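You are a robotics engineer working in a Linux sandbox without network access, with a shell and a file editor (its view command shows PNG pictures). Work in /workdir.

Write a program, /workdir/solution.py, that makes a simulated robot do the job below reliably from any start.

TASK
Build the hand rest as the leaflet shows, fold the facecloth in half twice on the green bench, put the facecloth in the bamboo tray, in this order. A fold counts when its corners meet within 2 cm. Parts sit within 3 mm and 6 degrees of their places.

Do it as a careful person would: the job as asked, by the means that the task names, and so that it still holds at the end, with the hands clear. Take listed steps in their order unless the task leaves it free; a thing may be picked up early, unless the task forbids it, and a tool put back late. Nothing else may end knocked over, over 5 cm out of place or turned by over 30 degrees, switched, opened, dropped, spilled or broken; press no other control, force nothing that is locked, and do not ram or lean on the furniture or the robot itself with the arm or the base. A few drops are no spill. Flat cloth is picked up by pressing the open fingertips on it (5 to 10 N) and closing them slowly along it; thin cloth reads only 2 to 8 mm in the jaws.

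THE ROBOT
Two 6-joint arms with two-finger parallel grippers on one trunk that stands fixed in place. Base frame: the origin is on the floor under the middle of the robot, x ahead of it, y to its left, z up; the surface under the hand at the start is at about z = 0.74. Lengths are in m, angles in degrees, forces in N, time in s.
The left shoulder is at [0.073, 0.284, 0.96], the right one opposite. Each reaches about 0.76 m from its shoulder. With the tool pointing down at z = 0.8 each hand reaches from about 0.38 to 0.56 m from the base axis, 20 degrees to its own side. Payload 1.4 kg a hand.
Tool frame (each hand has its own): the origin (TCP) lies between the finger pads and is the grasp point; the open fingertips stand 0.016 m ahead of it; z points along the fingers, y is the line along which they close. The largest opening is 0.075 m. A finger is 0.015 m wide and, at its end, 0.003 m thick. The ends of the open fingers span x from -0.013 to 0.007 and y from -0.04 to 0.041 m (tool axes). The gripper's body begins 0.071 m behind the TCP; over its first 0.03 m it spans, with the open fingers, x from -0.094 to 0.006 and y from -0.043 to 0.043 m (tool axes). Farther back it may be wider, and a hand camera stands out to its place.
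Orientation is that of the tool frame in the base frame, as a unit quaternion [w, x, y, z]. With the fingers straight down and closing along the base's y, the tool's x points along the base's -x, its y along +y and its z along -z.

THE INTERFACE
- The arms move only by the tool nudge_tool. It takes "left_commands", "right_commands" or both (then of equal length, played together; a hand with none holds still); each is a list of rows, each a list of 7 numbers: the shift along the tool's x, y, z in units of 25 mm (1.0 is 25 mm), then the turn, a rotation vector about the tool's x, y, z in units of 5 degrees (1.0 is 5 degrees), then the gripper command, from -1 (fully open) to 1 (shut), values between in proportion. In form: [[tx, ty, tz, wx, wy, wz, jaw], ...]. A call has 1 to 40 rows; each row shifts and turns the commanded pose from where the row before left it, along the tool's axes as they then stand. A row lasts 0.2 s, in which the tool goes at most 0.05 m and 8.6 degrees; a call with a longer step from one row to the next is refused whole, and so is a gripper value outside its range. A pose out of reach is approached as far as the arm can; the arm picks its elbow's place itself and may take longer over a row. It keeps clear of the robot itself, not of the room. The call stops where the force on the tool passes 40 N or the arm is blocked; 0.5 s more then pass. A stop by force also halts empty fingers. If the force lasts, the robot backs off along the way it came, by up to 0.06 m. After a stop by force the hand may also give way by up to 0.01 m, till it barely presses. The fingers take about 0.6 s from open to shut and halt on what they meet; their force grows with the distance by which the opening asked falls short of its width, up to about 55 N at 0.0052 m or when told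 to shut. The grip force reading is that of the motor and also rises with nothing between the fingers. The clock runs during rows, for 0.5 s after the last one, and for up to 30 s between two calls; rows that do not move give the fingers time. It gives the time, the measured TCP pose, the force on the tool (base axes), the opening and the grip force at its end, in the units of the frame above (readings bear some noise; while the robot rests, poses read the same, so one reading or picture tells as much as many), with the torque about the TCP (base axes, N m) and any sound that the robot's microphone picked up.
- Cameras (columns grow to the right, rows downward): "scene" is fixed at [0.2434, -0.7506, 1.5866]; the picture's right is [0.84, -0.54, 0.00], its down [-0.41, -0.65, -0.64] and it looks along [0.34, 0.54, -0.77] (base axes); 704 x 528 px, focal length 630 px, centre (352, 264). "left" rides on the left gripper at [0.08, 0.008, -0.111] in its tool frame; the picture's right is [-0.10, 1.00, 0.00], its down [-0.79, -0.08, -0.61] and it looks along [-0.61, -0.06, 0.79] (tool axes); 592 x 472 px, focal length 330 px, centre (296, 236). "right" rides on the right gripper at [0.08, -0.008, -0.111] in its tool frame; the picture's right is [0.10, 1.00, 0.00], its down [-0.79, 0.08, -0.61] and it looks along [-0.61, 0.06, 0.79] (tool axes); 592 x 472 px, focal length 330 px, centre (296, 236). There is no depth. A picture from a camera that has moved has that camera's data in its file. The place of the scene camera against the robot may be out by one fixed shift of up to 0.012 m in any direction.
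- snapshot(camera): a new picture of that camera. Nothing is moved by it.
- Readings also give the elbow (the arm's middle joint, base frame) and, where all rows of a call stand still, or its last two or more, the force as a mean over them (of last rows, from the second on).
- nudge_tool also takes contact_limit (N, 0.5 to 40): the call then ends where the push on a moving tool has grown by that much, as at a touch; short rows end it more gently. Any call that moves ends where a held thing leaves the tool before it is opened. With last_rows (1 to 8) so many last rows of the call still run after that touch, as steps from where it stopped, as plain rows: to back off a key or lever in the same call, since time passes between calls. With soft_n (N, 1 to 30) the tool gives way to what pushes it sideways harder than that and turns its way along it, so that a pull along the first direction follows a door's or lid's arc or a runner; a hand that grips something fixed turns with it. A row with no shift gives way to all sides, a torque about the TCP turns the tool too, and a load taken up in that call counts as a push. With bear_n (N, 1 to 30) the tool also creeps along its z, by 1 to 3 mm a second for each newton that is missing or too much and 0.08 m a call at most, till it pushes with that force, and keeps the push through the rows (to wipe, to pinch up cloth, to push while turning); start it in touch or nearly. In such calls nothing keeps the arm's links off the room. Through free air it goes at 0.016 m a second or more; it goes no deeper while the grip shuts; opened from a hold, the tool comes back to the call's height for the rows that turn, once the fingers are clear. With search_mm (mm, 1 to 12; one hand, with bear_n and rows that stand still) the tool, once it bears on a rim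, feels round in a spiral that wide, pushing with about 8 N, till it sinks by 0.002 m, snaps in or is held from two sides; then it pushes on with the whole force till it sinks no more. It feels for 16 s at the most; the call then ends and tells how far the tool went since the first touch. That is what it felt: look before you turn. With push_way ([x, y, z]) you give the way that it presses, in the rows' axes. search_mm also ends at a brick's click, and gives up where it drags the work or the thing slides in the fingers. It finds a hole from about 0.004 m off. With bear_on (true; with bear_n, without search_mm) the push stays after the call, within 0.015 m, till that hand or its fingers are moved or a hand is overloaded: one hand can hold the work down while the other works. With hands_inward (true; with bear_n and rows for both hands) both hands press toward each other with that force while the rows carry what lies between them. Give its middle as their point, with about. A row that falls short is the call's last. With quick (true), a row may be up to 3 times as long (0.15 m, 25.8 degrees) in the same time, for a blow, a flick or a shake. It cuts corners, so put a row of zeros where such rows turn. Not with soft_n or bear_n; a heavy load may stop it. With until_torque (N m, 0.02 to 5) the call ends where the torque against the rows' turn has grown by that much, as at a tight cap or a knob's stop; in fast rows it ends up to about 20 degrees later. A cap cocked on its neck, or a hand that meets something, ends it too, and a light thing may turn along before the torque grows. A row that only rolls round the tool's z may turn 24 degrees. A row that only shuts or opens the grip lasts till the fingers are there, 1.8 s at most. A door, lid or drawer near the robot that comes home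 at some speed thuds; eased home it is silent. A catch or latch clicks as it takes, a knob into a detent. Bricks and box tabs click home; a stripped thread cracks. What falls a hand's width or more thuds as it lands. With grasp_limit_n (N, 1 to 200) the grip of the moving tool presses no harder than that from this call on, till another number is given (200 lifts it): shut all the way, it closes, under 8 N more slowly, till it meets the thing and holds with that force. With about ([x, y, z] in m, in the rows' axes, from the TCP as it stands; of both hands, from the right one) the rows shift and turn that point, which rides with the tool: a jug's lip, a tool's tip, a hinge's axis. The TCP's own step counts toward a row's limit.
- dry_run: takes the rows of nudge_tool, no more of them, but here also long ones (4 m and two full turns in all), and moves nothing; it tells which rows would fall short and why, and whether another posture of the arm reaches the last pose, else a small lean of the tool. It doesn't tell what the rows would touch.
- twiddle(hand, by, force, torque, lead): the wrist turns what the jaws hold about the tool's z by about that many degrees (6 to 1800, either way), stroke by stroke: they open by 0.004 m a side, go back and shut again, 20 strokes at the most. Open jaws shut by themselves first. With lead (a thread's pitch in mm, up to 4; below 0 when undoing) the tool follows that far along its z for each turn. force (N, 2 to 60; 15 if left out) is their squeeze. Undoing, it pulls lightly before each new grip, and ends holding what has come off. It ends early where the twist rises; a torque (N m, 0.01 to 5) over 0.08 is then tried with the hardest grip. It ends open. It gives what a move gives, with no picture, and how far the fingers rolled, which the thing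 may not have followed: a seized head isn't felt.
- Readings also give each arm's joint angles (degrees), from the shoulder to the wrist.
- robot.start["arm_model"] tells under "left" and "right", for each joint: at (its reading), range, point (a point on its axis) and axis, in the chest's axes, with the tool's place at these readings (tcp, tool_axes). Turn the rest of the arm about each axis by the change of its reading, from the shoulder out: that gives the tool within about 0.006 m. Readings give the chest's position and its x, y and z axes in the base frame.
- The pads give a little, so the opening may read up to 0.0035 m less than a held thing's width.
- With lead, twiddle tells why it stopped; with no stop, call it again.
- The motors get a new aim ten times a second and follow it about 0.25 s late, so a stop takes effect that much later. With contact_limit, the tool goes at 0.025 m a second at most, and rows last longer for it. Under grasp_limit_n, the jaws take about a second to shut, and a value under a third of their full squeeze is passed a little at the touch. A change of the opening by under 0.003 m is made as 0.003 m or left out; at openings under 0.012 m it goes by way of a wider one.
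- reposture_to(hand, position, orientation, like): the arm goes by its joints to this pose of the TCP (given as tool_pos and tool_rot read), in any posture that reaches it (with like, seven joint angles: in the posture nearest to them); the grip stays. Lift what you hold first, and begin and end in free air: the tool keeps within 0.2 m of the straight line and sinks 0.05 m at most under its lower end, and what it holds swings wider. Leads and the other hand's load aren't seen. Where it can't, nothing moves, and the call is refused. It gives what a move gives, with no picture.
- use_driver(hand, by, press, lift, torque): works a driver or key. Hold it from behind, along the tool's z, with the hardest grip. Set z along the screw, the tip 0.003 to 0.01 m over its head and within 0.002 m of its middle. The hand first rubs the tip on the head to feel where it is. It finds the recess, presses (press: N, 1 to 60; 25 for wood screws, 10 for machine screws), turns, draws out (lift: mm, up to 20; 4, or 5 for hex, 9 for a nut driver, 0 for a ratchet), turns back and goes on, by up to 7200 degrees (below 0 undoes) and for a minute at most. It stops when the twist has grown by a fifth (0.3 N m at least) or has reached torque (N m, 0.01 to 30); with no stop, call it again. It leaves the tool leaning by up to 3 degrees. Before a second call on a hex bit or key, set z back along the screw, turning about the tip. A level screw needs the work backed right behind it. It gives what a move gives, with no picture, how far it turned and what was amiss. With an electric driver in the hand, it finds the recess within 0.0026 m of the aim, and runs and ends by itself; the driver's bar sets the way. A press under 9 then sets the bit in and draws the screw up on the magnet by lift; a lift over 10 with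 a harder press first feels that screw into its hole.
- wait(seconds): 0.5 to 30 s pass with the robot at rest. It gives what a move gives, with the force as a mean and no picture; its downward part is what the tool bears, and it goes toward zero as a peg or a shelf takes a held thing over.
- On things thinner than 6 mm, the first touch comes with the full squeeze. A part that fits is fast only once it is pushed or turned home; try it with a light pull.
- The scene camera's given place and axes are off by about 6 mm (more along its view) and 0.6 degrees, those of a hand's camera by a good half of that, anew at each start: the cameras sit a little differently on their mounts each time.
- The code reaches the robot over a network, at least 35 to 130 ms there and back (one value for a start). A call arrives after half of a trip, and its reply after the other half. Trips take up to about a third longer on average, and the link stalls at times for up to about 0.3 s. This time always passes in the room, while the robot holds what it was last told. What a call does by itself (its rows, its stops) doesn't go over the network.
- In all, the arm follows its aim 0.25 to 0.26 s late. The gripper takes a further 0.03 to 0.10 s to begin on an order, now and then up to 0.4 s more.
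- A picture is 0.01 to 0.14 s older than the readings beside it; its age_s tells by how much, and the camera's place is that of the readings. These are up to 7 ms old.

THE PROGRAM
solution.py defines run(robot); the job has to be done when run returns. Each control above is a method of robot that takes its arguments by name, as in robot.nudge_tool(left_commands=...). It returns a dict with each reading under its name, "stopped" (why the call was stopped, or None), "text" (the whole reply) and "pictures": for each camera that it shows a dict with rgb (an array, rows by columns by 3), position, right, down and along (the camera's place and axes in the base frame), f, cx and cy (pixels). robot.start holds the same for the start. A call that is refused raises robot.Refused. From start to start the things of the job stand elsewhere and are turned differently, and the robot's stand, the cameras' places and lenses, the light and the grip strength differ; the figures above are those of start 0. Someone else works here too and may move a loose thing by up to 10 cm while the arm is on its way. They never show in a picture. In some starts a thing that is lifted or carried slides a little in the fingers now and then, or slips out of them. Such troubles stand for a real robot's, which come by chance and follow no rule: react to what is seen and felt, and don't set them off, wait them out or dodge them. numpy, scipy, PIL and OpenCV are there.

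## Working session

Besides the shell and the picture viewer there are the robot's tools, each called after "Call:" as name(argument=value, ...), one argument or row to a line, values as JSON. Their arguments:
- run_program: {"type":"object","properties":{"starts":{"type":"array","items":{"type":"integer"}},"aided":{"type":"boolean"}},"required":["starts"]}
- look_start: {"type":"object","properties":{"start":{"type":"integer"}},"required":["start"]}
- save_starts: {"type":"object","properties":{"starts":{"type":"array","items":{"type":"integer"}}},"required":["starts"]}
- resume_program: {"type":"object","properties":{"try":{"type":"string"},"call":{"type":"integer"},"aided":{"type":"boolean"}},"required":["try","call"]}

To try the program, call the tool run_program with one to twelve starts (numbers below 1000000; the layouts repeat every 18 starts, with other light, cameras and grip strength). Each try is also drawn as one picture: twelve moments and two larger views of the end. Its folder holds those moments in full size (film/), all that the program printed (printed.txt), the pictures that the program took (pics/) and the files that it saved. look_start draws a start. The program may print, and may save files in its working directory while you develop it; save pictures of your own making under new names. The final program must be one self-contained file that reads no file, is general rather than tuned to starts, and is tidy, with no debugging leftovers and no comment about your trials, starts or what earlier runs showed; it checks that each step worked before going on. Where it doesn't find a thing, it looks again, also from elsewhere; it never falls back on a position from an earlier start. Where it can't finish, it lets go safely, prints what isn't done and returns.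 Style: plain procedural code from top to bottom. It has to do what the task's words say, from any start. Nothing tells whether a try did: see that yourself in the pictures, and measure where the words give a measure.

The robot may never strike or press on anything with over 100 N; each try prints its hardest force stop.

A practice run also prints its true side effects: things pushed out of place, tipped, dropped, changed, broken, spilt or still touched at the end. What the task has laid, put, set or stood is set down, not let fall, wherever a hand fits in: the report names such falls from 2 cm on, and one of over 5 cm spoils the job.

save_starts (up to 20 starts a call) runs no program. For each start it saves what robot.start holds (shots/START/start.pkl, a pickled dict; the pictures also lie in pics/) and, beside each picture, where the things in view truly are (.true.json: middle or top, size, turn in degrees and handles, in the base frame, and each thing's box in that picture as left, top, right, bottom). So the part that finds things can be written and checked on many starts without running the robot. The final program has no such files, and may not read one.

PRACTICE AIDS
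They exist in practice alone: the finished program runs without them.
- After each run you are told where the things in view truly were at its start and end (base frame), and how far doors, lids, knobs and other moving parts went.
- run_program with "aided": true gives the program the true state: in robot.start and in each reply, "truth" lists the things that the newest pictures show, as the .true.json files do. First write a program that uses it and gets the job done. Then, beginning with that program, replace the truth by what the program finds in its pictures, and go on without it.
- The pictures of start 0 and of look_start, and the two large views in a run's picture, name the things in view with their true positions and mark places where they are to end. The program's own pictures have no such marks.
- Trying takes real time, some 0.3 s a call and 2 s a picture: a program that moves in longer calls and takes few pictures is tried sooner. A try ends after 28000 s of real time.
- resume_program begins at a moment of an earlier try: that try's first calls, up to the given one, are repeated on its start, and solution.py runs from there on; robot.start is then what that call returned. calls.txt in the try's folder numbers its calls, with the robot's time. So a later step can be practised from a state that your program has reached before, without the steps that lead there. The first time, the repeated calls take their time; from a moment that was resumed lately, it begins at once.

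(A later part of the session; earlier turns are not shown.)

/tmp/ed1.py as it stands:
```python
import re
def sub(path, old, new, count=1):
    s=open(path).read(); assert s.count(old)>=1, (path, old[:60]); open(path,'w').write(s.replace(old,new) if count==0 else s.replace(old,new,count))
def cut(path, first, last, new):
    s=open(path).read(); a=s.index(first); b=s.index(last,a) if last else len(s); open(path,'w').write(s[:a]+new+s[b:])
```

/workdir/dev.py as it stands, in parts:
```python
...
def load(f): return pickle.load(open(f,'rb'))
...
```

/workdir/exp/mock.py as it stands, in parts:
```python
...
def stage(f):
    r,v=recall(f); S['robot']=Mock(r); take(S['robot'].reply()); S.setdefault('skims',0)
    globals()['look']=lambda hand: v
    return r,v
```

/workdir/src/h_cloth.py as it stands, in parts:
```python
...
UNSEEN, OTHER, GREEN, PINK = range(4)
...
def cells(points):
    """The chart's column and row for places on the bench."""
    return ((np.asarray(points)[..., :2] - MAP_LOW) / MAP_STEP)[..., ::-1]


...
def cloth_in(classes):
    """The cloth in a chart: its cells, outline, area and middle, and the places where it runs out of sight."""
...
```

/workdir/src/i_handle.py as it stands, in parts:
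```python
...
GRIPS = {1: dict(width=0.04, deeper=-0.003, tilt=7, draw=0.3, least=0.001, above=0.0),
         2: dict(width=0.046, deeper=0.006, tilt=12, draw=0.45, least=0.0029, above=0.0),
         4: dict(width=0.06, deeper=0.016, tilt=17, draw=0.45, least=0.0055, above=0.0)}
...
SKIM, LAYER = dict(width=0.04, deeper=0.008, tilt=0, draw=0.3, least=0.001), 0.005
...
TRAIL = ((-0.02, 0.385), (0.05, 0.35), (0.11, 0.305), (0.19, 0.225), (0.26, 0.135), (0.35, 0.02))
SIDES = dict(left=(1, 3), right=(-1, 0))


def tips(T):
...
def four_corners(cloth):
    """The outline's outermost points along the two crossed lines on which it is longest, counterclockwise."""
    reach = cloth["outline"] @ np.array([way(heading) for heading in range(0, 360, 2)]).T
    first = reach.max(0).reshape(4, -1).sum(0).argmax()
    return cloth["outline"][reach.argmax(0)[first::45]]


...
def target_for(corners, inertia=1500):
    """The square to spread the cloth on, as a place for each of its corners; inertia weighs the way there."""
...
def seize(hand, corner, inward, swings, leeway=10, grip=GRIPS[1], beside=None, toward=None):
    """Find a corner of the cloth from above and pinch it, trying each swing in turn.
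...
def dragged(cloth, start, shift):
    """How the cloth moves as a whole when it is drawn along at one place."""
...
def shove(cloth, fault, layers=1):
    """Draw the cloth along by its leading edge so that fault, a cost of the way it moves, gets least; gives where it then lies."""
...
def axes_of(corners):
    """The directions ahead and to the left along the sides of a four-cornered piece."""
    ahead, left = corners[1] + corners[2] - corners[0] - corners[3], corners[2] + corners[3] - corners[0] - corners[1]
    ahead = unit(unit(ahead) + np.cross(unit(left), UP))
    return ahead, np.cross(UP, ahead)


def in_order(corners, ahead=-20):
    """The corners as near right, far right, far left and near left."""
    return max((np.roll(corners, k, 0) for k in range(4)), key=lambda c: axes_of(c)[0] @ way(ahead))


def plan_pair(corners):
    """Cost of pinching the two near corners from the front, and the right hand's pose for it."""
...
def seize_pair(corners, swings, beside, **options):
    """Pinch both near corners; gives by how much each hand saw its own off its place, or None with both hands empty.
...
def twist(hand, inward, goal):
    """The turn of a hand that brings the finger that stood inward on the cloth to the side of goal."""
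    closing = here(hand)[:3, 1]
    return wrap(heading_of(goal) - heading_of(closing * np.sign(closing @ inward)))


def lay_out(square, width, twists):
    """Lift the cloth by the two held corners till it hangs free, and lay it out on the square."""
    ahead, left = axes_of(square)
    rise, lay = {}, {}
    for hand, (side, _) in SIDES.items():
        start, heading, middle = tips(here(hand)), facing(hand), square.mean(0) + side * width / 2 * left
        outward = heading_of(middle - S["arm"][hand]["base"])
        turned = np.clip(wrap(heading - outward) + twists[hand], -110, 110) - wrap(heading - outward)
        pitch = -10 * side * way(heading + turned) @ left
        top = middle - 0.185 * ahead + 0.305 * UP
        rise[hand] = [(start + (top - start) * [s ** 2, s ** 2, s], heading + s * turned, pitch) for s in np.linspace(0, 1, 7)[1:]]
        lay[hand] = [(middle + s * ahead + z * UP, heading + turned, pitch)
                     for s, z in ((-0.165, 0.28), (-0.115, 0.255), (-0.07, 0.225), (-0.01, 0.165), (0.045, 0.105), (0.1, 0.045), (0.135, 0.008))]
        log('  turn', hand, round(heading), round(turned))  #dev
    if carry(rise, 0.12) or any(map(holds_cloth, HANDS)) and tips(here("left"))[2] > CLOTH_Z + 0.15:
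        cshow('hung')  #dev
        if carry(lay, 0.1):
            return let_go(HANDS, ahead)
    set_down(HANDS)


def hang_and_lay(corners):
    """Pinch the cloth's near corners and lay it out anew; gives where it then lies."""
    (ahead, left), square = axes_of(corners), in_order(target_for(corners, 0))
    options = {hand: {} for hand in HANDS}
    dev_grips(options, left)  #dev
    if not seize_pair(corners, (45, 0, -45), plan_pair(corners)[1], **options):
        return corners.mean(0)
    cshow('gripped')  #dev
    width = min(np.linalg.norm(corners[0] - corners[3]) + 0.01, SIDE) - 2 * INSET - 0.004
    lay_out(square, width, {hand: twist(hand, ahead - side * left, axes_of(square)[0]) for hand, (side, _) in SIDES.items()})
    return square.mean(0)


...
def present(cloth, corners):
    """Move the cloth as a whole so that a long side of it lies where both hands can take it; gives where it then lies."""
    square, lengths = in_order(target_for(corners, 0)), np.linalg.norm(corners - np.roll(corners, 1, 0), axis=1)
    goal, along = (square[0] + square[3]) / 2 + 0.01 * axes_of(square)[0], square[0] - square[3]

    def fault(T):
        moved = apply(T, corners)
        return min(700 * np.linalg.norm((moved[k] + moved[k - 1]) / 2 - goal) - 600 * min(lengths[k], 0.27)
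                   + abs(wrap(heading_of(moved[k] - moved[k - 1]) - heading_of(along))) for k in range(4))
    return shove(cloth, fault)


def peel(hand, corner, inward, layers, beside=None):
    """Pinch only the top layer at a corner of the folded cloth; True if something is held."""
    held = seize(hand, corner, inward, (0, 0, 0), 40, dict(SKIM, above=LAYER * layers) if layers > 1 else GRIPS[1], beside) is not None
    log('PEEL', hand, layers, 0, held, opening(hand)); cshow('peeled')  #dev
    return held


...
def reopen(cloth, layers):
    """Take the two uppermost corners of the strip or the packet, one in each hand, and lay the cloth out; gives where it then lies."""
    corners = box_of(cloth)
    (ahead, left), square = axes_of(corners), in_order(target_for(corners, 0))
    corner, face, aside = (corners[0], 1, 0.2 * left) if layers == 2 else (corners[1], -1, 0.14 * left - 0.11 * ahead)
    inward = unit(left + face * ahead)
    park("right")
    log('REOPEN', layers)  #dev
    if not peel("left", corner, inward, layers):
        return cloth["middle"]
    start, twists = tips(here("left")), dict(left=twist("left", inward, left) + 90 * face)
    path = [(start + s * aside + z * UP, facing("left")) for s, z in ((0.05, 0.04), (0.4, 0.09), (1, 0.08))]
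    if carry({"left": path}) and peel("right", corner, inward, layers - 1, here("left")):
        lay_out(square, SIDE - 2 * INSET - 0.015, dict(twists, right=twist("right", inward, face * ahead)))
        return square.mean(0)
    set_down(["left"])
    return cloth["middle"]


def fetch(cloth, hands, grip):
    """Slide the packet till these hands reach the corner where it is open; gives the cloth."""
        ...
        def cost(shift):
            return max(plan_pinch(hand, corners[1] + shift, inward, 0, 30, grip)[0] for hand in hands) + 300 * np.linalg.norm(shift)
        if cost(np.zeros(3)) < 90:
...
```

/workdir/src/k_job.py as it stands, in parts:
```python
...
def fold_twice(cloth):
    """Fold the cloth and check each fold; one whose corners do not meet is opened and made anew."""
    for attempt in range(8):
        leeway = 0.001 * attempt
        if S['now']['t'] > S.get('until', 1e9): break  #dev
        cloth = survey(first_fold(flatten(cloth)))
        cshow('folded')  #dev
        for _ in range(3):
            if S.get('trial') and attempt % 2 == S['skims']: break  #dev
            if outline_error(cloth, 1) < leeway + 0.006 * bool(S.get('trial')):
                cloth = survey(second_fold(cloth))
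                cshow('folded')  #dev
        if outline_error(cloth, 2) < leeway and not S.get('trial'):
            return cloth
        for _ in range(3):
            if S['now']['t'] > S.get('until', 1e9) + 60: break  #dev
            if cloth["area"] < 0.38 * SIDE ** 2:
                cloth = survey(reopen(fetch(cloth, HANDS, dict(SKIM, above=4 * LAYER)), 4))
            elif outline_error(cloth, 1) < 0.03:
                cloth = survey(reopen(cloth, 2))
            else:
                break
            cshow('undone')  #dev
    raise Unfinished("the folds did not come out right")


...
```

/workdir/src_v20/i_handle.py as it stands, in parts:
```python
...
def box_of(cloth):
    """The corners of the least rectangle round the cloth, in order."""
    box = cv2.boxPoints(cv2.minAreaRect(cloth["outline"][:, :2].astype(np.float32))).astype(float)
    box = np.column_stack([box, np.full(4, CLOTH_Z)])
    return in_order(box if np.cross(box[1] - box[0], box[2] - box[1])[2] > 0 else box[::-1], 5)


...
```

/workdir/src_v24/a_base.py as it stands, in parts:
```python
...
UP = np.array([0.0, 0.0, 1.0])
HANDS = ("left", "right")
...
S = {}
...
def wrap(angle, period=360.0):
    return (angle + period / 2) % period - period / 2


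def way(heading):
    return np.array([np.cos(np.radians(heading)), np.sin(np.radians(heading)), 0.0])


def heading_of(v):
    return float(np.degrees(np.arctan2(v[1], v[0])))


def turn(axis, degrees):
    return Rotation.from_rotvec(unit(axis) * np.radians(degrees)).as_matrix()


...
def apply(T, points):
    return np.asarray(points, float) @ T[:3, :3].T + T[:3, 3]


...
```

```bash
cd /workdir; cat > /tmp/e39b.py <<'E'
exec(open('/tmp/ed1.py').read())
h='/workdir/src/i_handle.py'
sub(h,'def lay_out(square, width, twists):','def lay_out(square, width, twists, offs):')
sub(h,'square.mean(0) + side * width / 2 * left\n','square.mean(0) + side * width / 2 * left + offs.get(hand, 0) / 2\n')
sub(h,'''    if not seize_pair(corners, (45, 0, -45), plan_pair(corners)[1], **options):
''','''    offs = seize_pair(corners, (45, 0, -45), plan_pair(corners)[1], **options)
    if not offs:
''')
sub(h,'for hand, (side, _) in SIDES.items()})\n    return square.mean(0)','for hand, (side, _) in SIDES.items()}, offs)\n    return square.mean(0)')
sub(h,'right=twist("right", inward, face * ahead)))','right=twist("right", inward, face * ahead)), {})')
E
python3 /tmp/e39b.py && ./build.sh exp/none.py
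cat > exp/n2.py <<'E'
exec(open('/workdir/exp/mock.py').read())
import time
def dev_grips(*a): pass
def outermost(view,p,*a): return np.array(p)
def survey(w): return S['cloth']
S['truth']=None
for s in (72,77,78,86):
    fs=sorted(glob.glob(f'/workdir/runs/037_start{s}/snap_*')); ks=[k for k,f in enumerate(fs) if 'scene_folded' in f]
    for k,n in zip(ks[-2:],(2,4)):
        stage(fs[k-1]); c=load(fs[k])['S']['cloth']; S['cloth']=c; t=time.time()
        if n==4:
            fetch(c,HANDS,dict(SKIM,above=0.02))
        p=reopen(c,n)
        print('==',s,n,'least slack %.1f'%S['robot'].least,'t %.0f'%S['robot'].t,'cpu %.1f'%(time.time()-t))
for s,t0 in ((94,457),(94,522),(92,459),(92,579)):
    fs=sorted(glob.glob(f'/workdir/runs/038_start{s}/snap_*')); k=next(k for k,f in enumerate(fs) if 'scene_state' in f and load(f)['now']['t']>t0)
    stage(fs[k-1]); c=load(fs[k])['S']['cloth']; S['cloth']=c; t=time.time()
    C=in_order(four_corners(c)); print(C[:,:2].round(2).tolist()); present(c,C); print('cpu %.1f'%(time.time()-t))
E
python3 exp/n2.py 2>&1 | grep -v -E "touched|shut|pair|seize|target" | cut -c1-150
```

```text
REOPEN 2
PEEL left 2 0 True 0.0035
PEEL right 1 0 True 0.0035
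  turn left -43 127
  turn right 137 -45
== 72 2 least slack 4.9 t 56 cpu 0.6
shove 215 -> 55 68 left [0.48 0.08] [0.36 0.13]
  pulled left -32.0 [ -0.4   0.2 -18.4] [0, 0, np.float64(8.0)]
shove 215 -> 55 68 left [0.48 0.08] [0.36 0.13]
  pulled left -32.0 [ -0.4   0.2 -18.4] [0, 0, np.float64(8.0)]
REOPEN 4
PEEL left 4 0 False 0.0035
== 72 4 least slack 6.2 t 35 cpu 2.7
REOPEN 2
PEEL left 2 0 True 0.0035
PEEL right 1 0 True 0.0035
  turn left -41 135
  turn right 139 -45
== 77 2 least slack 3.4 t 57 cpu 0.6
shove 128 -> 37 45 left [0.43 0.19] [0.36 0.14]
  pulled left -32.2 [  0.   -0.  -18.8] [0, 0, np.float64(8.0)]
shove 128 -> 37 45 left [0.43 0.19] [0.36 0.14]
  pulled left -32.2 [  0.   -0.  -18.8] [0, 0, np.float64(8.0)]
REOPEN 4
PEEL left 4 0 True 0.0035
PEEL right 3 0 False 0.0749
== 77 4 least slack 8.2 t 60 cpu 2.9
REOPEN 2
PEEL left 2 0 True 0.0035
PEEL right 1 0 True 0.0035
  turn left -39 124
  turn right 141 -45
== 78 2 least slack 3.5 t 57 cpu 0.6
REOPEN 4
PEEL left 4 0 True 0.0035
PEEL right 3 0 True 0.0035
  turn left -115 -20
  turn right 50 45
== 78 4 least slack 3.3 t 52 cpu 0.7
REOPEN 2
PEEL left 2 0 True 0.0035
PEEL right 1 0 True 0.0035
  turn left -43 135
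  turn right -43 -27
== 86 2 least slack 5.3 t 53 cpu 0.6
shove 215 -> 47 60 left [0.49 0.06] [0.37 0.11]
  pulled left -32.0 [ -0.6   0.4 -18.5] [0, 0, np.float64(8.0)]
shove 215 -> 47 60 left [0.49 0.06] [0.37 0.11]
  pulled left -32.0 [ -0.6   0.4 -18.5] [0, 0, np.float64(8.0)]
REOPEN 4
PEEL left 4 0 False 0.0035
== 86 4 least slack 8.9 t 34 cpu 2.7
[[0.27, 0.08], [0.55, 0.02], [0.62, 0.26], [0.32, 0.24]]
shove -65 -> -81 -77 left [0.45 0.23] [0.45 0.27]
  pulled left -32.1 [ -0.    0.  -33.4] [0, 0, np.float64(8.0)]
cpu 0.3
[[0.25, 0.3], [0.44, 0.07], [0.62, 0.23], [0.39, 0.4]]
shove -83 -> -131 -123 left [0.43 0.1 ] [0.35 0.09]
  pulled left -32.1 [ -0.    0.  -33.5] [0, 0, np.float64(8.0)]
cpu 0.3
[[0.31, -0.01], [0.6, -0.07], [0.66, 0.17], [0.36, 0.16]]
shove -85 -> -94 -90 left [0.5  0.14] [0.47 0.17]
  pulled left -32.0 [ -0.3   0.1 -33.2] [0, 0, np.float64(8.0)]
cpu 0.3
[[0.34, 0.29], [0.46, 0.02], [0.69, 0.13], [0.49, 0.36]]
shove -59 -> -141 -127 right [0.47 0.05] [ 0.37 -0.04]
  pulled right -32.0 [ -0.1  -0.1 -33.1] [0, 0, np.float64(8.0)]
cpu 0.3
```

```bash
cd /workdir; cat > /tmp/e39c.py <<'E'
exec(open('/tmp/ed1.py').read())
h='/workdir/src/i_handle.py'
sub(h,'''SIDES = dict(left=(1, 3), right=(-1, 0))''','''SIDES = dict(left=(1, 3), right=(-1, 0))
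# The way each tool faces when it peels a corner, so that its wrist can then turn the corner over.
FACING = dict(left=way(0), right=way(90))''')
sub(h,'''    held = seize(hand, corner, inward, (0, 0, 0), 40, dict(SKIM, above=LAYER * layers) if layers > 1 else GRIPS[1], beside) is not None''',
'''    grip = dict(SKIM, above=LAYER * layers) if layers > 1 else GRIPS[1]
    held = seize(hand, corner, inward, (0, 0, 0), 40, grip, beside, FACING[hand]) is not None''')
sub(h,'''inward, 0, 30, grip)[0] for hand in hands) + 300 * np.linalg.norm(shift)''','''inward, 0, 30, grip, None, FACING[hand])[0] for hand in hands) + 300 * np.linalg.norm(shift)''')
cut(h,'    square, lengths = in_order(target_for(corners, 0))','def peel(','''    square, sides = in_order(target_for(corners, 0)), []
    goal, along = (square[0] + square[3]) / 2 + 0.02 * axes_of(square)[0], heading_of(square[0] - square[3])
    for turned in (np.roll(corners, k, 0) for k in range(4)):
        middle, side = (turned[0] + turned[3]) / 2, turned[0] - turned[3]
        there = (turned - middle) @ turn(UP, along - heading_of(side)).T + goal
        sides.append((min(plan_pair(there)[0], 200) - 1000 * min(np.linalg.norm(side), 0.26), middle, side))

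    def fault(T):
        return min(cost + 700 * np.linalg.norm(apply(T, middle) - goal) + abs(wrap(heading_of(T[:3, :3] @ side) - along)) for cost, middle, side in sides)
    return shove(cloth, fault)


''')
E
python3 /tmp/e39c.py && ./build.sh exp/none.py
cat > exp/n2.py <<'E'
exec(open('/workdir/exp/mock.py').read())
import time
def dev_grips(*a): pass
def outermost(view,p,*a): return np.array(p)
_shove=shove
def moved(c,T):
    m=np.zeros_like(c['mask']); cv2.fillPoly(m,[np.round(cells(apply(T,c['outline']))).astype(np.int32)],1)
    return cloth_in(np.where(m>0,PINK,GREEN).astype(np.uint8))
def pull(hand,a,b,layers=1): S['cloth']=moved(S['cloth'],dragged(S['cloth'],a,b-a))
def survey(w): return S['cloth']
S['truth']=None
for s in (72,77,78,81,86,75):
    fs=sorted(glob.glob(f'/workdir/runs/037_start{s}/snap_*')); ks=[k for k,f in enumerate(fs) if 'scene_folded' in f]
    for k,n in zip(ks[-2:],(2,4)):
        stage(fs[k-1]); c=load(fs[k])['S']['cloth']; S['cloth']=c; t=time.time()
        if n==4: c=fetch(c,HANDS,dict(SKIM,above=0.02)); print(box_of(c)[1], heading_of(axes_of(box_of(c))[0]))
        p=reopen(c,n)
        print('==',s,n,'least slack %.1f'%S['robot'].least,'t %.0f'%S['robot'].t,'cpu %.1f'%(time.time()-t))
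for s,t0 in ((94,457),(94,522),(92,459),(92,579)):
    fs=sorted(glob.glob(f'/workdir/runs/038_start{s}/snap_*')); k=next(k for k,f in enumerate(fs) if 'scene_state' in f and load(f)['now']['t']>t0)
    stage(fs[k-1]); c=load(fs[k])['S']['cloth']; S['cloth']=c; t=time.time()
    for i in range(5):
        c=S['cloth']; C=in_order(four_corners(c)); pc=plan_pair(C)[0]; print(s,C[:,:2].round(2).tolist(),round(pc),round(np.linalg.norm(C[0]-C[3]),2))
        if pc<80: break
        present(c,C)
E
python3 exp/n2.py 2>&1 | grep -v -E "touched|shut|pair|target" | cut -c1-150 | awk '/seize/{printf "%s %s ",$2,$3;next} /PEEL/{printf "%s ",$5;next} /turn/{printf "[%s %s] ",$3,$4;next} /REOPEN/{next} {print}'
```

```text
left 0 True right 2 True [-43 127] [137 -45] == 72 2 least slack 4.9 t 56 cpu 0.6
shove 215 -> 55 68 left [0.48 0.08] [0.36 0.13]
[0.5111 0.0372 0.744 ] 11.309918060454839
left 4 True right 22 True [66 -145] [46 55]   room 3 7
  room 6 16
== 72 4 least slack 3.1 t 57 cpu 1.4
left 0 True right 2 True [-41 135] [139 -45] == 77 2 least slack 3.4 t 57 cpu 0.6
shove 128 -> 37 45 left [0.43 0.19] [0.36 0.14]
[0.4998 0.1186 0.744 ] 5.572211848711532
left 2 True right 32 True [51 -135] [41 55]   room 3 7
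  room 3 14
== 77 4 least slack 3.2 t 55 cpu 1.4
left 0 True right 2 True [-39 124] [141 -45] == 78 2 least slack 3.5 t 57 cpu 0.6
[0.5691 0.0894 0.744 ] 4.969740645848335
left 28 True right 40 True [30 -115] [50 45]   room 3 11
== 78 4 least slack 3.7 t 55 cpu 0.7
left 0 True right 3 True [-35 129] [145 -45] == 81 2 least slack 3.4 t 56 cpu 0.6
shove 200 -> 59 67 left [0.44 0.08] [0.36 0.08]
[0.5352 0.0378 0.744 ] 30.25644141741957
left 18 True right 28 True [71 -135] [65 55]   room 3 21
  room 3 10
  room 9 12
  room 6 7
  room 6 16
== 81 4 least slack 2.9 t 58 cpu 1.5
left 0 True right 3 True [-43 135] [137 -45] == 86 2 least slack 6.6 t 57 cpu 0.6
shove 215 -> 47 60 left [0.49 0.06] [0.37 0.11]
[0.5209 0.0249 0.744 ] 10.304837137300538
left 15 True right 22 True [75 -155] [45 55]   room 3 7
  room 3 10
== 86 4 least slack 3.5 t 58 cpu 1.4
left 0 True right 2 True [-43 135] [137 -45] == 75 2 least slack 3.7 t 56 cpu 0.6
shove 215 -> 69 77 left [0.46 0.04] [0.39 0.08]
[ 0.497  -0.0232  0.744 ] -8.746148650217908
left 24 True right 15 True [26 -125] [36 45]   room 3 11
  room 9 16
  room 6 12
== 75 4 least slack 3.2 t 55 cpu 1.4
94 [[0.27, 0.08], [0.55, 0.02], [0.62, 0.26], [0.32, 0.24]] 358 0.16
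shove -67 -> -184 -170 left [0.33 0.22] [0.24 0.13]
94 [[0.26, -0.02], [0.53, 0.07], [0.47, 0.31], [0.22, 0.14]] 749 0.16
shove -184 -> -209 -196 left [0.5 0.1] [0.54 0.23]
94 [[0.28, 0.1], [0.4, -0.01], [0.58, 0.21], [0.4, 0.38]] 6 0.31
94 [[0.25, 0.3], [0.44, 0.07], [0.62, 0.23], [0.39, 0.4]] 1418 0.17
shove -180 -> -226 -212 left [0.56 0.22] [0.53 0.09]
94 [[0.34, 0.04], [0.6, 0.08], [0.49, 0.34], [0.32, 0.34]] 6 0.3
92 [[0.31, -0.01], [0.6, -0.07], [0.66, 0.17], [0.36, 0.16]] 154 0.17
shove -75 -> -157 -120 left [0.37 0.14] [0.41 0.26]
92 [[0.29, 0.16], [0.5, -0.04], [0.68, 0.15], [0.41, 0.28]] 196 0.17
shove -155 -> -226 -186 right [ 0.5  -0.01] [ 0.37 -0.04]
92 [[0.36, -0.07], [0.61, -0.01], [0.45, 0.25], [0.28, 0.22]] 12 0.3
92 [[0.34, 0.29], [0.46, 0.02], [0.69, 0.13], [0.49, 0.36]] 1119 0.17
shove -155 -> -238 -224 right [0.47 0.05] [ 0.37 -0.04]
92 [[0.35, -0.06], [0.61, -0.02], [0.49, 0.26], [0.32, 0.23]] 6 0.29
```

```bash
cd /workdir; sed -i "s/if S.get('trial') and attempt % 2 == S\['skims'\]: break/if S.get('trial') and attempt == 1 and S['skims']: break/" src/k_job.py; ./build.sh exp/none.py; python3 exp/undefined.py solution.py x | tail -3
```

```text
unused ['HOLE_WIDTH', 'POCKET_SIZE', 'box_log', 'least_squares', 'next_params', 'os', 'prepare', 'run', 'time', 'vlog']
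```

Call:
run_program(
  starts=[108,110,111,113,114,115,116,117,118,120,121,122],
  aided=true,
)

```text
start 108: the program ran to its end; ended at 862 s after 421 calls; force stops 0; side effects: none; picture: runs/039_start108/film.png
truly, at the start (base frame, m): walnut bridge middle [0.446, -0.419, 0.756], turned 155.0 degrees; brass leg middle [0.553, -0.315, 0.782], turned -26.0 degrees; brass leg middle [0.472, -0.275, 0.782], turned -26.0 degrees; wrist cushion middle [0.531, -0.375, 0.759], turned 152.0 degrees; wrist cushion middle [0.429, -0.325, 0.759], turned 156.0 degrees; facecloth middle [0.479, 0.192, 0.755], its own corners [[0.428, 0.248, 0.743], [0.363, 0.136, 0.752], [0.596, 0.139, 0.743], [0.561, 0.337, 0.746]], 48% lying open; green bench top [0.577, -0.053, 0.74], turned -90.0 degrees; bamboo tray top [0.471, -0.369, 0.747], turned 154.0 degrees; bamboo tray middle [0.457, -0.397, 0.751], turned 154.0 degrees
truly, at the end (base frame, m): walnut bridge middle [0.446, -0.419, 0.756], turned 155.0 degrees; brass leg middle [0.553, -0.315, 0.782], turned -26.0 degrees; brass leg middle [0.472, -0.275, 0.782], turned -26.0 degrees; wrist cushion middle [0.531, -0.375, 0.759], turned 152.0 degrees; wrist cushion middle [0.429, -0.325, 0.759], turned 156.0 degrees; facecloth middle [0.44, 0.025, 0.743], its own corners [[0.606, 0.143, 0.748], [0.569, -0.135, 0.745], [0.275, -0.102, 0.743], [0.322, 0.192, 0.746]], 99% lying open; green bench top [0.577, -0.053, 0.74], turned -90.0 degrees; bamboo tray top [0.471, -0.369, 0.747], turned 154.0 degrees; bamboo tray middle [0.457, -0.397, 0.751], turned 154.0 degrees
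Not done: build the hand rest, fold the facecloth twice, put the facecloth in the tray (the facecloth would not lie flat).

start 110: the program ran to its end; ended at 788 s after 375 calls; force stops 0; side effects: none; picture: runs/039_start110/film.png
truly, at the start (base frame, m): walnut bridge middle [0.461, -0.262, 0.756], turned 87.0 degrees; brass leg middle [0.598, -0.322, 0.782], turned -94.0 degrees; brass leg middle [0.605, -0.232, 0.782], turned -94.0 degrees; wrist cushion middle [0.534, -0.324, 0.759], turned 84.0 degrees; wrist cushion middle [0.542, -0.211, 0.759], turned 88.0 degrees; facecloth middle [0.556, 0.329, 0.754], its own corners [[0.496, 0.405, 0.743], [0.434, 0.289, 0.753], [0.672, 0.252, 0.743], [0.67, 0.454, 0.746]], 51% lying open; green bench top [0.627, 0.097, 0.74], turned -90.0 degrees; bamboo tray top [0.517, -0.266, 0.747], turned 86.0 degrees; bamboo tray middle [0.486, -0.264, 0.751], turned 86.0 degrees
truly, at the end (base frame, m): walnut bridge middle [0.461, -0.262, 0.756], turned 87.0 degrees; brass leg middle [0.598, -0.322, 0.782], turned -94.0 degrees; brass leg middle [0.605, -0.232, 0.782], turned -94.0 degrees; wrist cushion middle [0.534, -0.324, 0.759], turned 84.0 degrees; wrist cushion middle [0.542, -0.211, 0.759], turned 88.0 degrees; facecloth middle [0.453, 0.085, 0.743], its own corners [[0.597, -0.062, 0.747], [0.302, -0.059, 0.743], [0.311, 0.239, 0.743], [0.605, 0.225, 0.746]], 100% lying open; green bench top [0.627, 0.097, 0.74], turned -90.0 degrees; bamboo tray top [0.517, -0.266, 0.747], turned 86.0 degrees; bamboo tray middle [0.486, -0.264, 0.751], turned 86.0 degrees
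Not done: build the hand rest, fold the facecloth twice, put the facecloth in the tray (the facecloth would not lie flat).

start 111: the program ran to its end; ended at 799 s after 404 calls; force stops 1, the hardest at 40 N; side effects: none; picture: runs/039_start111/film.png
truly, at the start (base frame, m): walnut bridge middle [0.46, -0.278, 0.756], turned 173.0 degrees; brass leg middle [0.528, -0.144, 0.782], turned -8.0 degrees; brass leg middle [0.439, -0.132, 0.782], turned -8.0 degrees; wrist cushion middle [0.526, -0.209, 0.759], turned 170.0 degrees; wrist cushion middle [0.413, -0.194, 0.759], turned 174.0 degrees; facecloth middle [0.455, 0.152, 0.756], its own corners [[0.399, 0.205, 0.743], [0.347, 0.086, 0.753], [0.584, 0.103, 0.743], [0.496, 0.302, 0.746]], 45% lying open; green bench top [0.527, -0.003, 0.74], turned -90.0 degrees; bamboo tray top [0.467, -0.222, 0.747], turned 172.0 degrees; bamboo tray middle [0.463, -0.252, 0.751], turned 172.0 degrees; hand rest leaflet middle [0.73, -0.192, 0.873], turned -91.0 degrees
truly, at the end (base frame, m): walnut bridge middle [0.46, -0.278, 0.756], turned 173.0 degrees; brass leg middle [0.528, -0.144, 0.782], turned -8.0 degrees; brass leg middle [0.439, -0.132, 0.782], turned -8.0 degrees; wrist cushion middle [0.526, -0.209, 0.759], turned 170.0 degrees; wrist cushion middle [0.413, -0.194, 0.759], turned 174.0 degrees; facecloth middle [0.436, 0.109, 0.743], its own corners [[0.329, 0.29, 0.743], [0.257, 0.0, 0.744], [0.543, -0.068, 0.743], [0.615, 0.21, 0.746]], 100% lying open; green bench top [0.527, -0.003, 0.74], turned -90.0 degrees; bamboo tray middle [0.463, -0.252, 0.751], turned 172.0 degrees
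Not done: build the hand rest, fold the facecloth twice, put the facecloth in the tray (the facecloth would not lie flat).

start 113: the program ran to its end; ended at 875 s after 370 calls; force stops 0; side effects: none; picture: runs/039_start113/film.png
truly, at the start (base frame, m): walnut bridge middle [0.429, -0.225, 0.756], turned -25.0 degrees; brass leg middle [0.322, -0.329, 0.782], turned 154.0 degrees; brass leg middle [0.403, -0.369, 0.782], turned 154.0 degrees; wrist cushion middle [0.344, -0.269, 0.759], turned -28.0 degrees; wrist cushion middle [0.446, -0.319, 0.759], turned -24.0 degrees; facecloth middle [0.455, 0.301, 0.755], its own corners [[0.412, 0.362, 0.743], [0.335, 0.263, 0.753], [0.56, 0.239, 0.743], [0.562, 0.43, 0.746]], 49% lying open; green bench top [0.577, 0.097, 0.74], turned -90.0 degrees; bamboo tray top [0.404, -0.275, 0.747], turned -26.0 degrees; bamboo tray middle [0.417, -0.247, 0.751], turned -26.0 degrees
truly, at the end (base frame, m): walnut bridge middle [0.429, -0.225, 0.756], turned -25.0 degrees; brass leg middle [0.322, -0.329, 0.782], turned 154.0 degrees; brass leg middle [0.403, -0.369, 0.782], turned 154.0 degrees; wrist cushion middle [0.344, -0.269, 0.759], turned -28.0 degrees; wrist cushion middle [0.446, -0.319, 0.759], turned -24.0 degrees; facecloth middle [0.435, 0.234, 0.745], its own corners [[0.293, 0.341, 0.745], [0.491, 0.364, 0.743], [0.612, 0.144, 0.749], [0.38, 0.193, 0.75]], 83% lying open; green bench top [0.577, 0.097, 0.74], turned -90.0 degrees; bamboo tray top [0.404, -0.275, 0.747], turned -26.0 degrees; bamboo tray middle [0.417, -0.247, 0.751], turned -26.0 degrees
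Not done: build the hand rest, fold the facecloth twice, put the facecloth in the tray (the facecloth would not lie flat).

start 114: the program ran to its end; ended at 781 s after 416 calls; force stops 1, the hardest at 40 N; side effects: none; picture: runs/039_start114/film.png
truly, at the start (base frame, m): walnut bridge middle [0.391, -0.43, 0.756], turned 73.0 degrees; brass leg middle [0.51, -0.521, 0.782], turned -108.0 degrees; brass leg middle [0.537, -0.435, 0.782], turned -108.0 degrees; wrist cushion middle [0.447, -0.508, 0.759], turned 70.0 degrees; wrist cushion middle [0.481, -0.399, 0.759], turned 74.0 degrees; facecloth middle [0.457, 0.2, 0.755], its own corners [[0.395, 0.234, 0.743], [0.362, 0.113, 0.755], [0.58, 0.188, 0.743], [0.479, 0.362, 0.746]], 48% lying open; green bench top [0.527, -0.053, 0.74], turned -90.0 degrees; bamboo tray top [0.444, -0.447, 0.747], turned 72.0 degrees; bamboo tray middle [0.415, -0.438, 0.751], turned 72.0 degrees
truly, at the end (base frame, m): walnut bridge middle [0.391, -0.43, 0.756], turned 73.0 degrees; brass leg middle [0.51, -0.521, 0.782], turned -108.0 degrees; brass leg middle [0.537, -0.435, 0.782], turned -108.0 degrees; wrist cushion middle [0.447, -0.508, 0.759], turned 70.0 degrees; wrist cushion middle [0.481, -0.399, 0.759], turned 74.0 degrees; facecloth middle [0.427, -0.013, 0.743], its own corners [[0.588, 0.119, 0.743], [0.562, -0.167, 0.751], [0.271, -0.15, 0.747], [0.293, 0.148, 0.746]], 100% lying open; green bench top [0.527, -0.053, 0.74], turned -90.0 degrees; bamboo tray top [0.444, -0.447, 0.747], turned 72.0 degrees; bamboo tray middle [0.415, -0.438, 0.751], turned 72.0 degrees
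Not done: build the hand rest, fold the facecloth twice, put the facecloth in the tray (the facecloth would not lie flat).

start 115: the program ran to its end; ended at 780 s after 384 calls; force stops 0; side effects: none; picture: runs/039_start115/film.png
truly, at the start (base frame, m): walnut bridge middle [0.403, -0.263, 0.756], turned -132.0 degrees; brass leg middle [0.334, -0.13, 0.782], turned 47.0 degrees; brass leg middle [0.273, -0.196, 0.782], turned 47.0 degrees; wrist cushion middle [0.386, -0.169, 0.759], turned -135.0 degrees; wrist cushion middle [0.308, -0.252, 0.759], turned -131.0 degrees; facecloth middle [0.491, 0.147, 0.755], its own corners [[0.393, 0.201, 0.743], [0.39, 0.068, 0.754], [0.618, 0.127, 0.743], [0.521, 0.304, 0.745]], 50% lying open; green bench top [0.527, -0.053, 0.74], turned -90.0 degrees; bamboo tray top [0.362, -0.225, 0.747], turned -133.0 degrees; bamboo tray middle [0.384, -0.246, 0.751], turned -133.0 degrees; hand rest leaflet middle [0.725, -0.24, 0.873], turned -88.0 degrees
truly, at the end (base frame, m): walnut bridge middle [0.403, -0.263, 0.756], turned -132.0 degrees; brass leg middle [0.334, -0.13, 0.782], turned 47.0 degrees; wrist cushion middle [0.386, -0.169, 0.759], turned -135.0 degrees; wrist cushion middle [0.308, -0.252, 0.759], turned -131.0 degrees; facecloth middle [0.439, 0.1, 0.743], its own corners [[0.264, -0.015, 0.743], [0.554, -0.078, 0.747], [0.613, 0.21, 0.749], [0.327, 0.278, 0.743]], 100% lying open; green bench top [0.527, -0.053, 0.74], turned -90.0 degrees; bamboo tray top [0.362, -0.225, 0.747], turned -133.0 degrees; bamboo tray middle [0.384, -0.246, 0.751], turned -133.0 degrees
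Not done: build the hand rest, fold the facecloth twice, put the facecloth in the tray (the facecloth would not lie flat).

start 116: the program ran to its end; ended at 825 s after 415 calls; force stops 1, the hardest at 40 N; side effects: none; picture: runs/039_start116/film.png
truly, at the start (base frame, m): walnut bridge middle [0.418, -0.187, 0.756], turned -96.0 degrees; brass leg middle [0.284, -0.12, 0.782], turned 83.0 degrees; brass leg middle [0.273, -0.209, 0.782], turned 83.0 degrees; wrist cushion middle [0.348, -0.121, 0.759], turned -99.0 degrees; wrist cushion middle [0.334, -0.234, 0.759], turned -95.0 degrees; facecloth middle [0.488, 0.209, 0.756], its own corners [[0.442, 0.292, 0.743], [0.362, 0.186, 0.757], [0.592, 0.112, 0.743], [0.598, 0.328, 0.746]], 47% lying open; green bench top [0.577, 0.047, 0.74], turned -90.0 degrees; bamboo tray top [0.362, -0.18, 0.747], turned -97.0 degrees; bamboo tray middle [0.393, -0.184, 0.751], turned -97.0 degrees
truly, at the end (base frame, m): walnut bridge middle [0.418, -0.187, 0.756], turned -96.0 degrees; brass leg middle [0.284, -0.12, 0.782], turned 83.0 degrees; brass leg middle [0.273, -0.209, 0.782], turned 83.0 degrees; wrist cushion middle [0.348, -0.121, 0.759], turned -99.0 degrees; wrist cushion middle [0.334, -0.234, 0.759], turned -95.0 degrees; facecloth middle [0.445, 0.142, 0.743], its own corners [[0.614, 0.267, 0.743], [0.573, -0.027, 0.743], [0.282, 0.016, 0.743], [0.319, 0.308, 0.743]], 100% lying open; green bench top [0.577, 0.047, 0.74], turned -90.0 degrees; bamboo tray top [0.362, -0.18, 0.747], turned -97.0 degrees; bamboo tray middle [0.393, -0.184, 0.751], turned -97.0 degrees
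Not done: build the hand rest, fold the facecloth twice, put the facecloth in the tray (the facecloth would not lie flat).

start 117: the program ran to its end; ended at 766 s after 384 calls; force stops 2, the hardest at 40 N; side effects: none; picture: runs/039_start117/film.png
truly, at the start (base frame, m): walnut bridge middle [0.426, -0.334, 0.756], turned -162.0 degrees; brass leg middle [0.431, -0.185, 0.782], turned 17.0 degrees; brass leg middle [0.345, -0.212, 0.782], turned 17.0 degrees; wrist cushion middle [0.457, -0.244, 0.759], turned -165.0 degrees; wrist cushion middle [0.348, -0.278, 0.759], turned -161.0 degrees; facecloth middle [0.443, 0.22, 0.755], its own corners [[0.371, 0.255, 0.743], [0.347, 0.139, 0.753], [0.578, 0.213, 0.743], [0.466, 0.386, 0.745]], 47% lying open; green bench top [0.528, -0.003, 0.74], turned -90.0 degrees; bamboo tray top [0.409, -0.281, 0.747], turned -163.0 degrees; bamboo tray middle [0.418, -0.31, 0.751], turned -163.0 degrees
truly, at the end (base frame, m): walnut bridge middle [0.426, -0.334, 0.756], turned -162.0 degrees; brass leg middle [0.431, -0.185, 0.782], turned 17.0 degrees; wrist cushion middle [0.457, -0.244, 0.759], turned -165.0 degrees; wrist cushion middle [0.348, -0.278, 0.759], turned -161.0 degrees; facecloth middle [0.464, 0.055, 0.743], its own corners [[0.327, 0.212, 0.743], [0.314, -0.086, 0.744], [0.603, -0.097, 0.743], [0.622, 0.187, 0.745]], 100% lying open; green bench top [0.528, -0.003, 0.74], turned -90.0 degrees; bamboo tray top [0.409, -0.281, 0.747], turned -163.0 degrees; bamboo tray middle [0.418, -0.31, 0.751], turned -163.0 degrees
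Not done: build the hand rest, fold the facecloth twice, put the facecloth in the tray (the facecloth would not lie flat).

start 118: the program ran to its end; ended at 811 s after 418 calls; force stops 1, the hardest at 40 N; side effects: none; picture: runs/039_start118/film.png
truly, at the start (base frame, m): walnut bridge middle [0.435, -0.245, 0.756], turned 166.0 degrees; brass leg middle [0.521, -0.122, 0.782], turned -15.0 degrees; brass leg middle [0.434, -0.098, 0.782], turned -15.0 degrees; wrist cushion middle [0.511, -0.186, 0.759], turned 163.0 degrees; wrist cushion middle [0.401, -0.156, 0.759], turned 167.0 degrees; facecloth middle [0.57, 0.23, 0.756], its own corners [[0.535, 0.302, 0.743], [0.443, 0.211, 0.754], [0.668, 0.152, 0.743], [0.678, 0.354, 0.745]], 48% lying open; green bench top [0.627, -0.003, 0.74], turned -90.0 degrees; bamboo tray top [0.45, -0.191, 0.747], turned 165.0 degrees; bamboo tray middle [0.442, -0.221, 0.751], turned 165.0 degrees
truly, at the end (base frame, m): walnut bridge middle [0.435, -0.245, 0.756], turned 166.0 degrees; brass leg middle [0.521, -0.122, 0.782], turned -15.0 degrees; brass leg middle [0.434, -0.098, 0.782], turned -15.0 degrees; wrist cushion middle [0.511, -0.186, 0.759], turned 163.0 degrees; wrist cushion middle [0.401, -0.156, 0.759], turned 167.0 degrees; facecloth middle [0.461, 0.132, 0.743], its own corners [[0.327, 0.293, 0.743], [0.302, -0.004, 0.743], [0.597, -0.03, 0.743], [0.622, 0.262, 0.743]], 100% lying open; green bench top [0.627, -0.003, 0.74], turned -90.0 degrees; bamboo tray top [0.45, -0.191, 0.747], turned 165.0 degrees; bamboo tray middle [0.442, -0.221, 0.751], turned 165.0 degrees
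Not done: build the hand rest, fold the facecloth twice, put the facecloth in the tray (the facecloth would not lie flat).

start 120: the program ran to its end; ended at 921 s after 463 calls; force stops 0; side effects: none; picture: runs/039_start120/film.png
truly, at the start (base frame, m): walnut bridge middle [0.535, -0.262, 0.756], turned 1.0 degrees; brass leg middle [0.486, -0.403, 0.782], turned -180.0 degrees; brass leg middle [0.576, -0.403, 0.782], turned -180.0 degrees; wrist cushion middle [0.478, -0.339, 0.759], turned -2.0 degrees; wrist cushion middle [0.592, -0.339, 0.759], turned 2.0 degrees; facecloth middle [0.592, 0.169, 0.756], its own corners [[0.55, 0.234, 0.743], [0.471, 0.131, 0.751], [0.702, 0.104, 0.743], [0.695, 0.296, 0.746]], 48% lying open; green bench top [0.627, -0.003, 0.74], turned -90.0 degrees; bamboo tray top [0.535, -0.318, 0.747], turned 0.0 degrees; bamboo tray middle [0.535, -0.287, 0.751], turned 0.0 degrees
truly, at the end (base frame, m): walnut bridge middle [0.535, -0.262, 0.756], turned 1.0 degrees; brass leg middle [0.486, -0.403, 0.782], turned -180.0 degrees; brass leg middle [0.576, -0.403, 0.782], turned -180.0 degrees; wrist cushion middle [0.478, -0.339, 0.759], turned -2.0 degrees; wrist cushion middle [0.592, -0.339, 0.759], turned 2.0 degrees; facecloth middle [0.503, 0.118, 0.747], its own corners [[0.676, 0.071, 0.743], [0.642, 0.087, 0.743], [0.347, 0.054, 0.743], [0.395, 0.015, 0.743]], 56% lying open; green bench top [0.627, -0.003, 0.74], turned -90.0 degrees; bamboo tray top [0.535, -0.318, 0.747], turned 0.0 degrees; bamboo tray middle [0.535, -0.287, 0.751], turned 0.0 degrees
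Not done: build the hand rest, fold the facecloth twice, put the facecloth in the tray (the folds did not come out right).

start 121: the program ran to its end; ended at 1077 s after 562 calls; force stops 0; side effects: none; picture: runs/039_start121/film.png
truly, at the start (base frame, m): walnut bridge middle [0.37, -0.413, 0.756], turned -75.0 degrees; brass leg middle [0.221, -0.399, 0.782], turned 104.0 degrees; brass leg middle [0.242, -0.486, 0.782], turned 104.0 degrees; wrist cushion middle [0.281, -0.377, 0.759], turned -78.0 degrees; wrist cushion middle [0.308, -0.487, 0.759], turned -74.0 degrees; facecloth middle [0.428, 0.211, 0.756], its own corners [[0.361, 0.252, 0.743], [0.33, 0.128, 0.755], [0.55, 0.196, 0.743], [0.456, 0.372, 0.746]], 48% lying open; green bench top [0.528, -0.003, 0.74], turned -90.0 degrees; bamboo tray top [0.315, -0.427, 0.747], turned -76.0 degrees; bamboo tray middle [0.345, -0.42, 0.751], turned -76.0 degrees; hand rest leaflet middle [0.699, -0.156, 0.873], turned -106.0 degrees
truly, at the end (base frame, m): walnut bridge middle [0.37, -0.413, 0.756], turned -75.0 degrees; brass leg middle [0.221, -0.399, 0.782], turned 104.0 degrees; brass leg middle [0.242, -0.486, 0.782], turned 104.0 degrees; wrist cushion middle [0.281, -0.377, 0.759], turned -78.0 degrees; wrist cushion middle [0.308, -0.487, 0.759], turned -74.0 degrees; facecloth middle [0.469, 0.073, 0.746], its own corners [[0.336, -0.029, 0.743], [0.622, 0.042, 0.743], [0.636, 0.045, 0.746], [0.349, -0.029, 0.749]], 53% lying open; green bench top [0.528, -0.003, 0.74], turned -90.0 degrees; bamboo tray top [0.315, -0.427, 0.747], turned -76.0 degrees; bamboo tray middle [0.345, -0.42, 0.751], turned -76.0 degrees
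Not done: build the hand rest, fold the facecloth twice, put the facecloth in the tray (the folds did not come out right).

start 122: the program ran to its end; ended at 855 s after 480 calls; force stops 0; side effects: none; picture: runs/039_start122/film.png
truly, at the start (base frame, m): walnut bridge middle [0.494, -0.233, 0.756], turned 174.0 degrees; brass leg middle [0.559, -0.098, 0.782], turned -7.0 degrees; brass leg middle [0.47, -0.088, 0.782], turned -7.0 degrees; wrist cushion middle [0.559, -0.163, 0.759], turned 171.0 degrees; wrist cushion middle [0.446, -0.15, 0.759], turned 175.0 degrees; facecloth middle [0.527, 0.176, 0.755], its own corners [[0.461, 0.195, 0.743], [0.442, 0.087, 0.752], [0.649, 0.195, 0.743], [0.52, 0.343, 0.745]], 48% lying open; green bench top [0.627, -0.003, 0.74], turned -90.0 degrees; bamboo tray top [0.5, -0.177, 0.747], turned 173.0 degrees; bamboo tray middle [0.497, -0.208, 0.751], turned 173.0 degrees
truly, at the end (base frame, m): walnut bridge middle [0.494, -0.233, 0.756], turned 174.0 degrees; brass leg middle [0.559, -0.098, 0.782], turned -7.0 degrees; brass leg middle [0.47, -0.088, 0.782], turned -7.0 degrees; wrist cushion middle [0.559, -0.163, 0.759], turned 171.0 degrees; wrist cushion middle [0.446, -0.15, 0.759], turned 175.0 degrees; facecloth middle [0.453, 0.079, 0.751], its own corners [[0.517, 0.019, 0.763], [0.528, 0.021, 0.761], [0.53, 0.019, 0.75], [0.52, 0.015, 0.743]], 27% lying open; green bench top [0.627, -0.003, 0.74], turned -90.0 degrees; bamboo tray top [0.5, -0.177, 0.747], turned 173.0 degrees; bamboo tray middle [0.497, -0.208, 0.751], turned 173.0 degrees
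Not done: build the hand rest, fold the facecloth twice, put the facecloth in the tray (the folds did not come out right).
```

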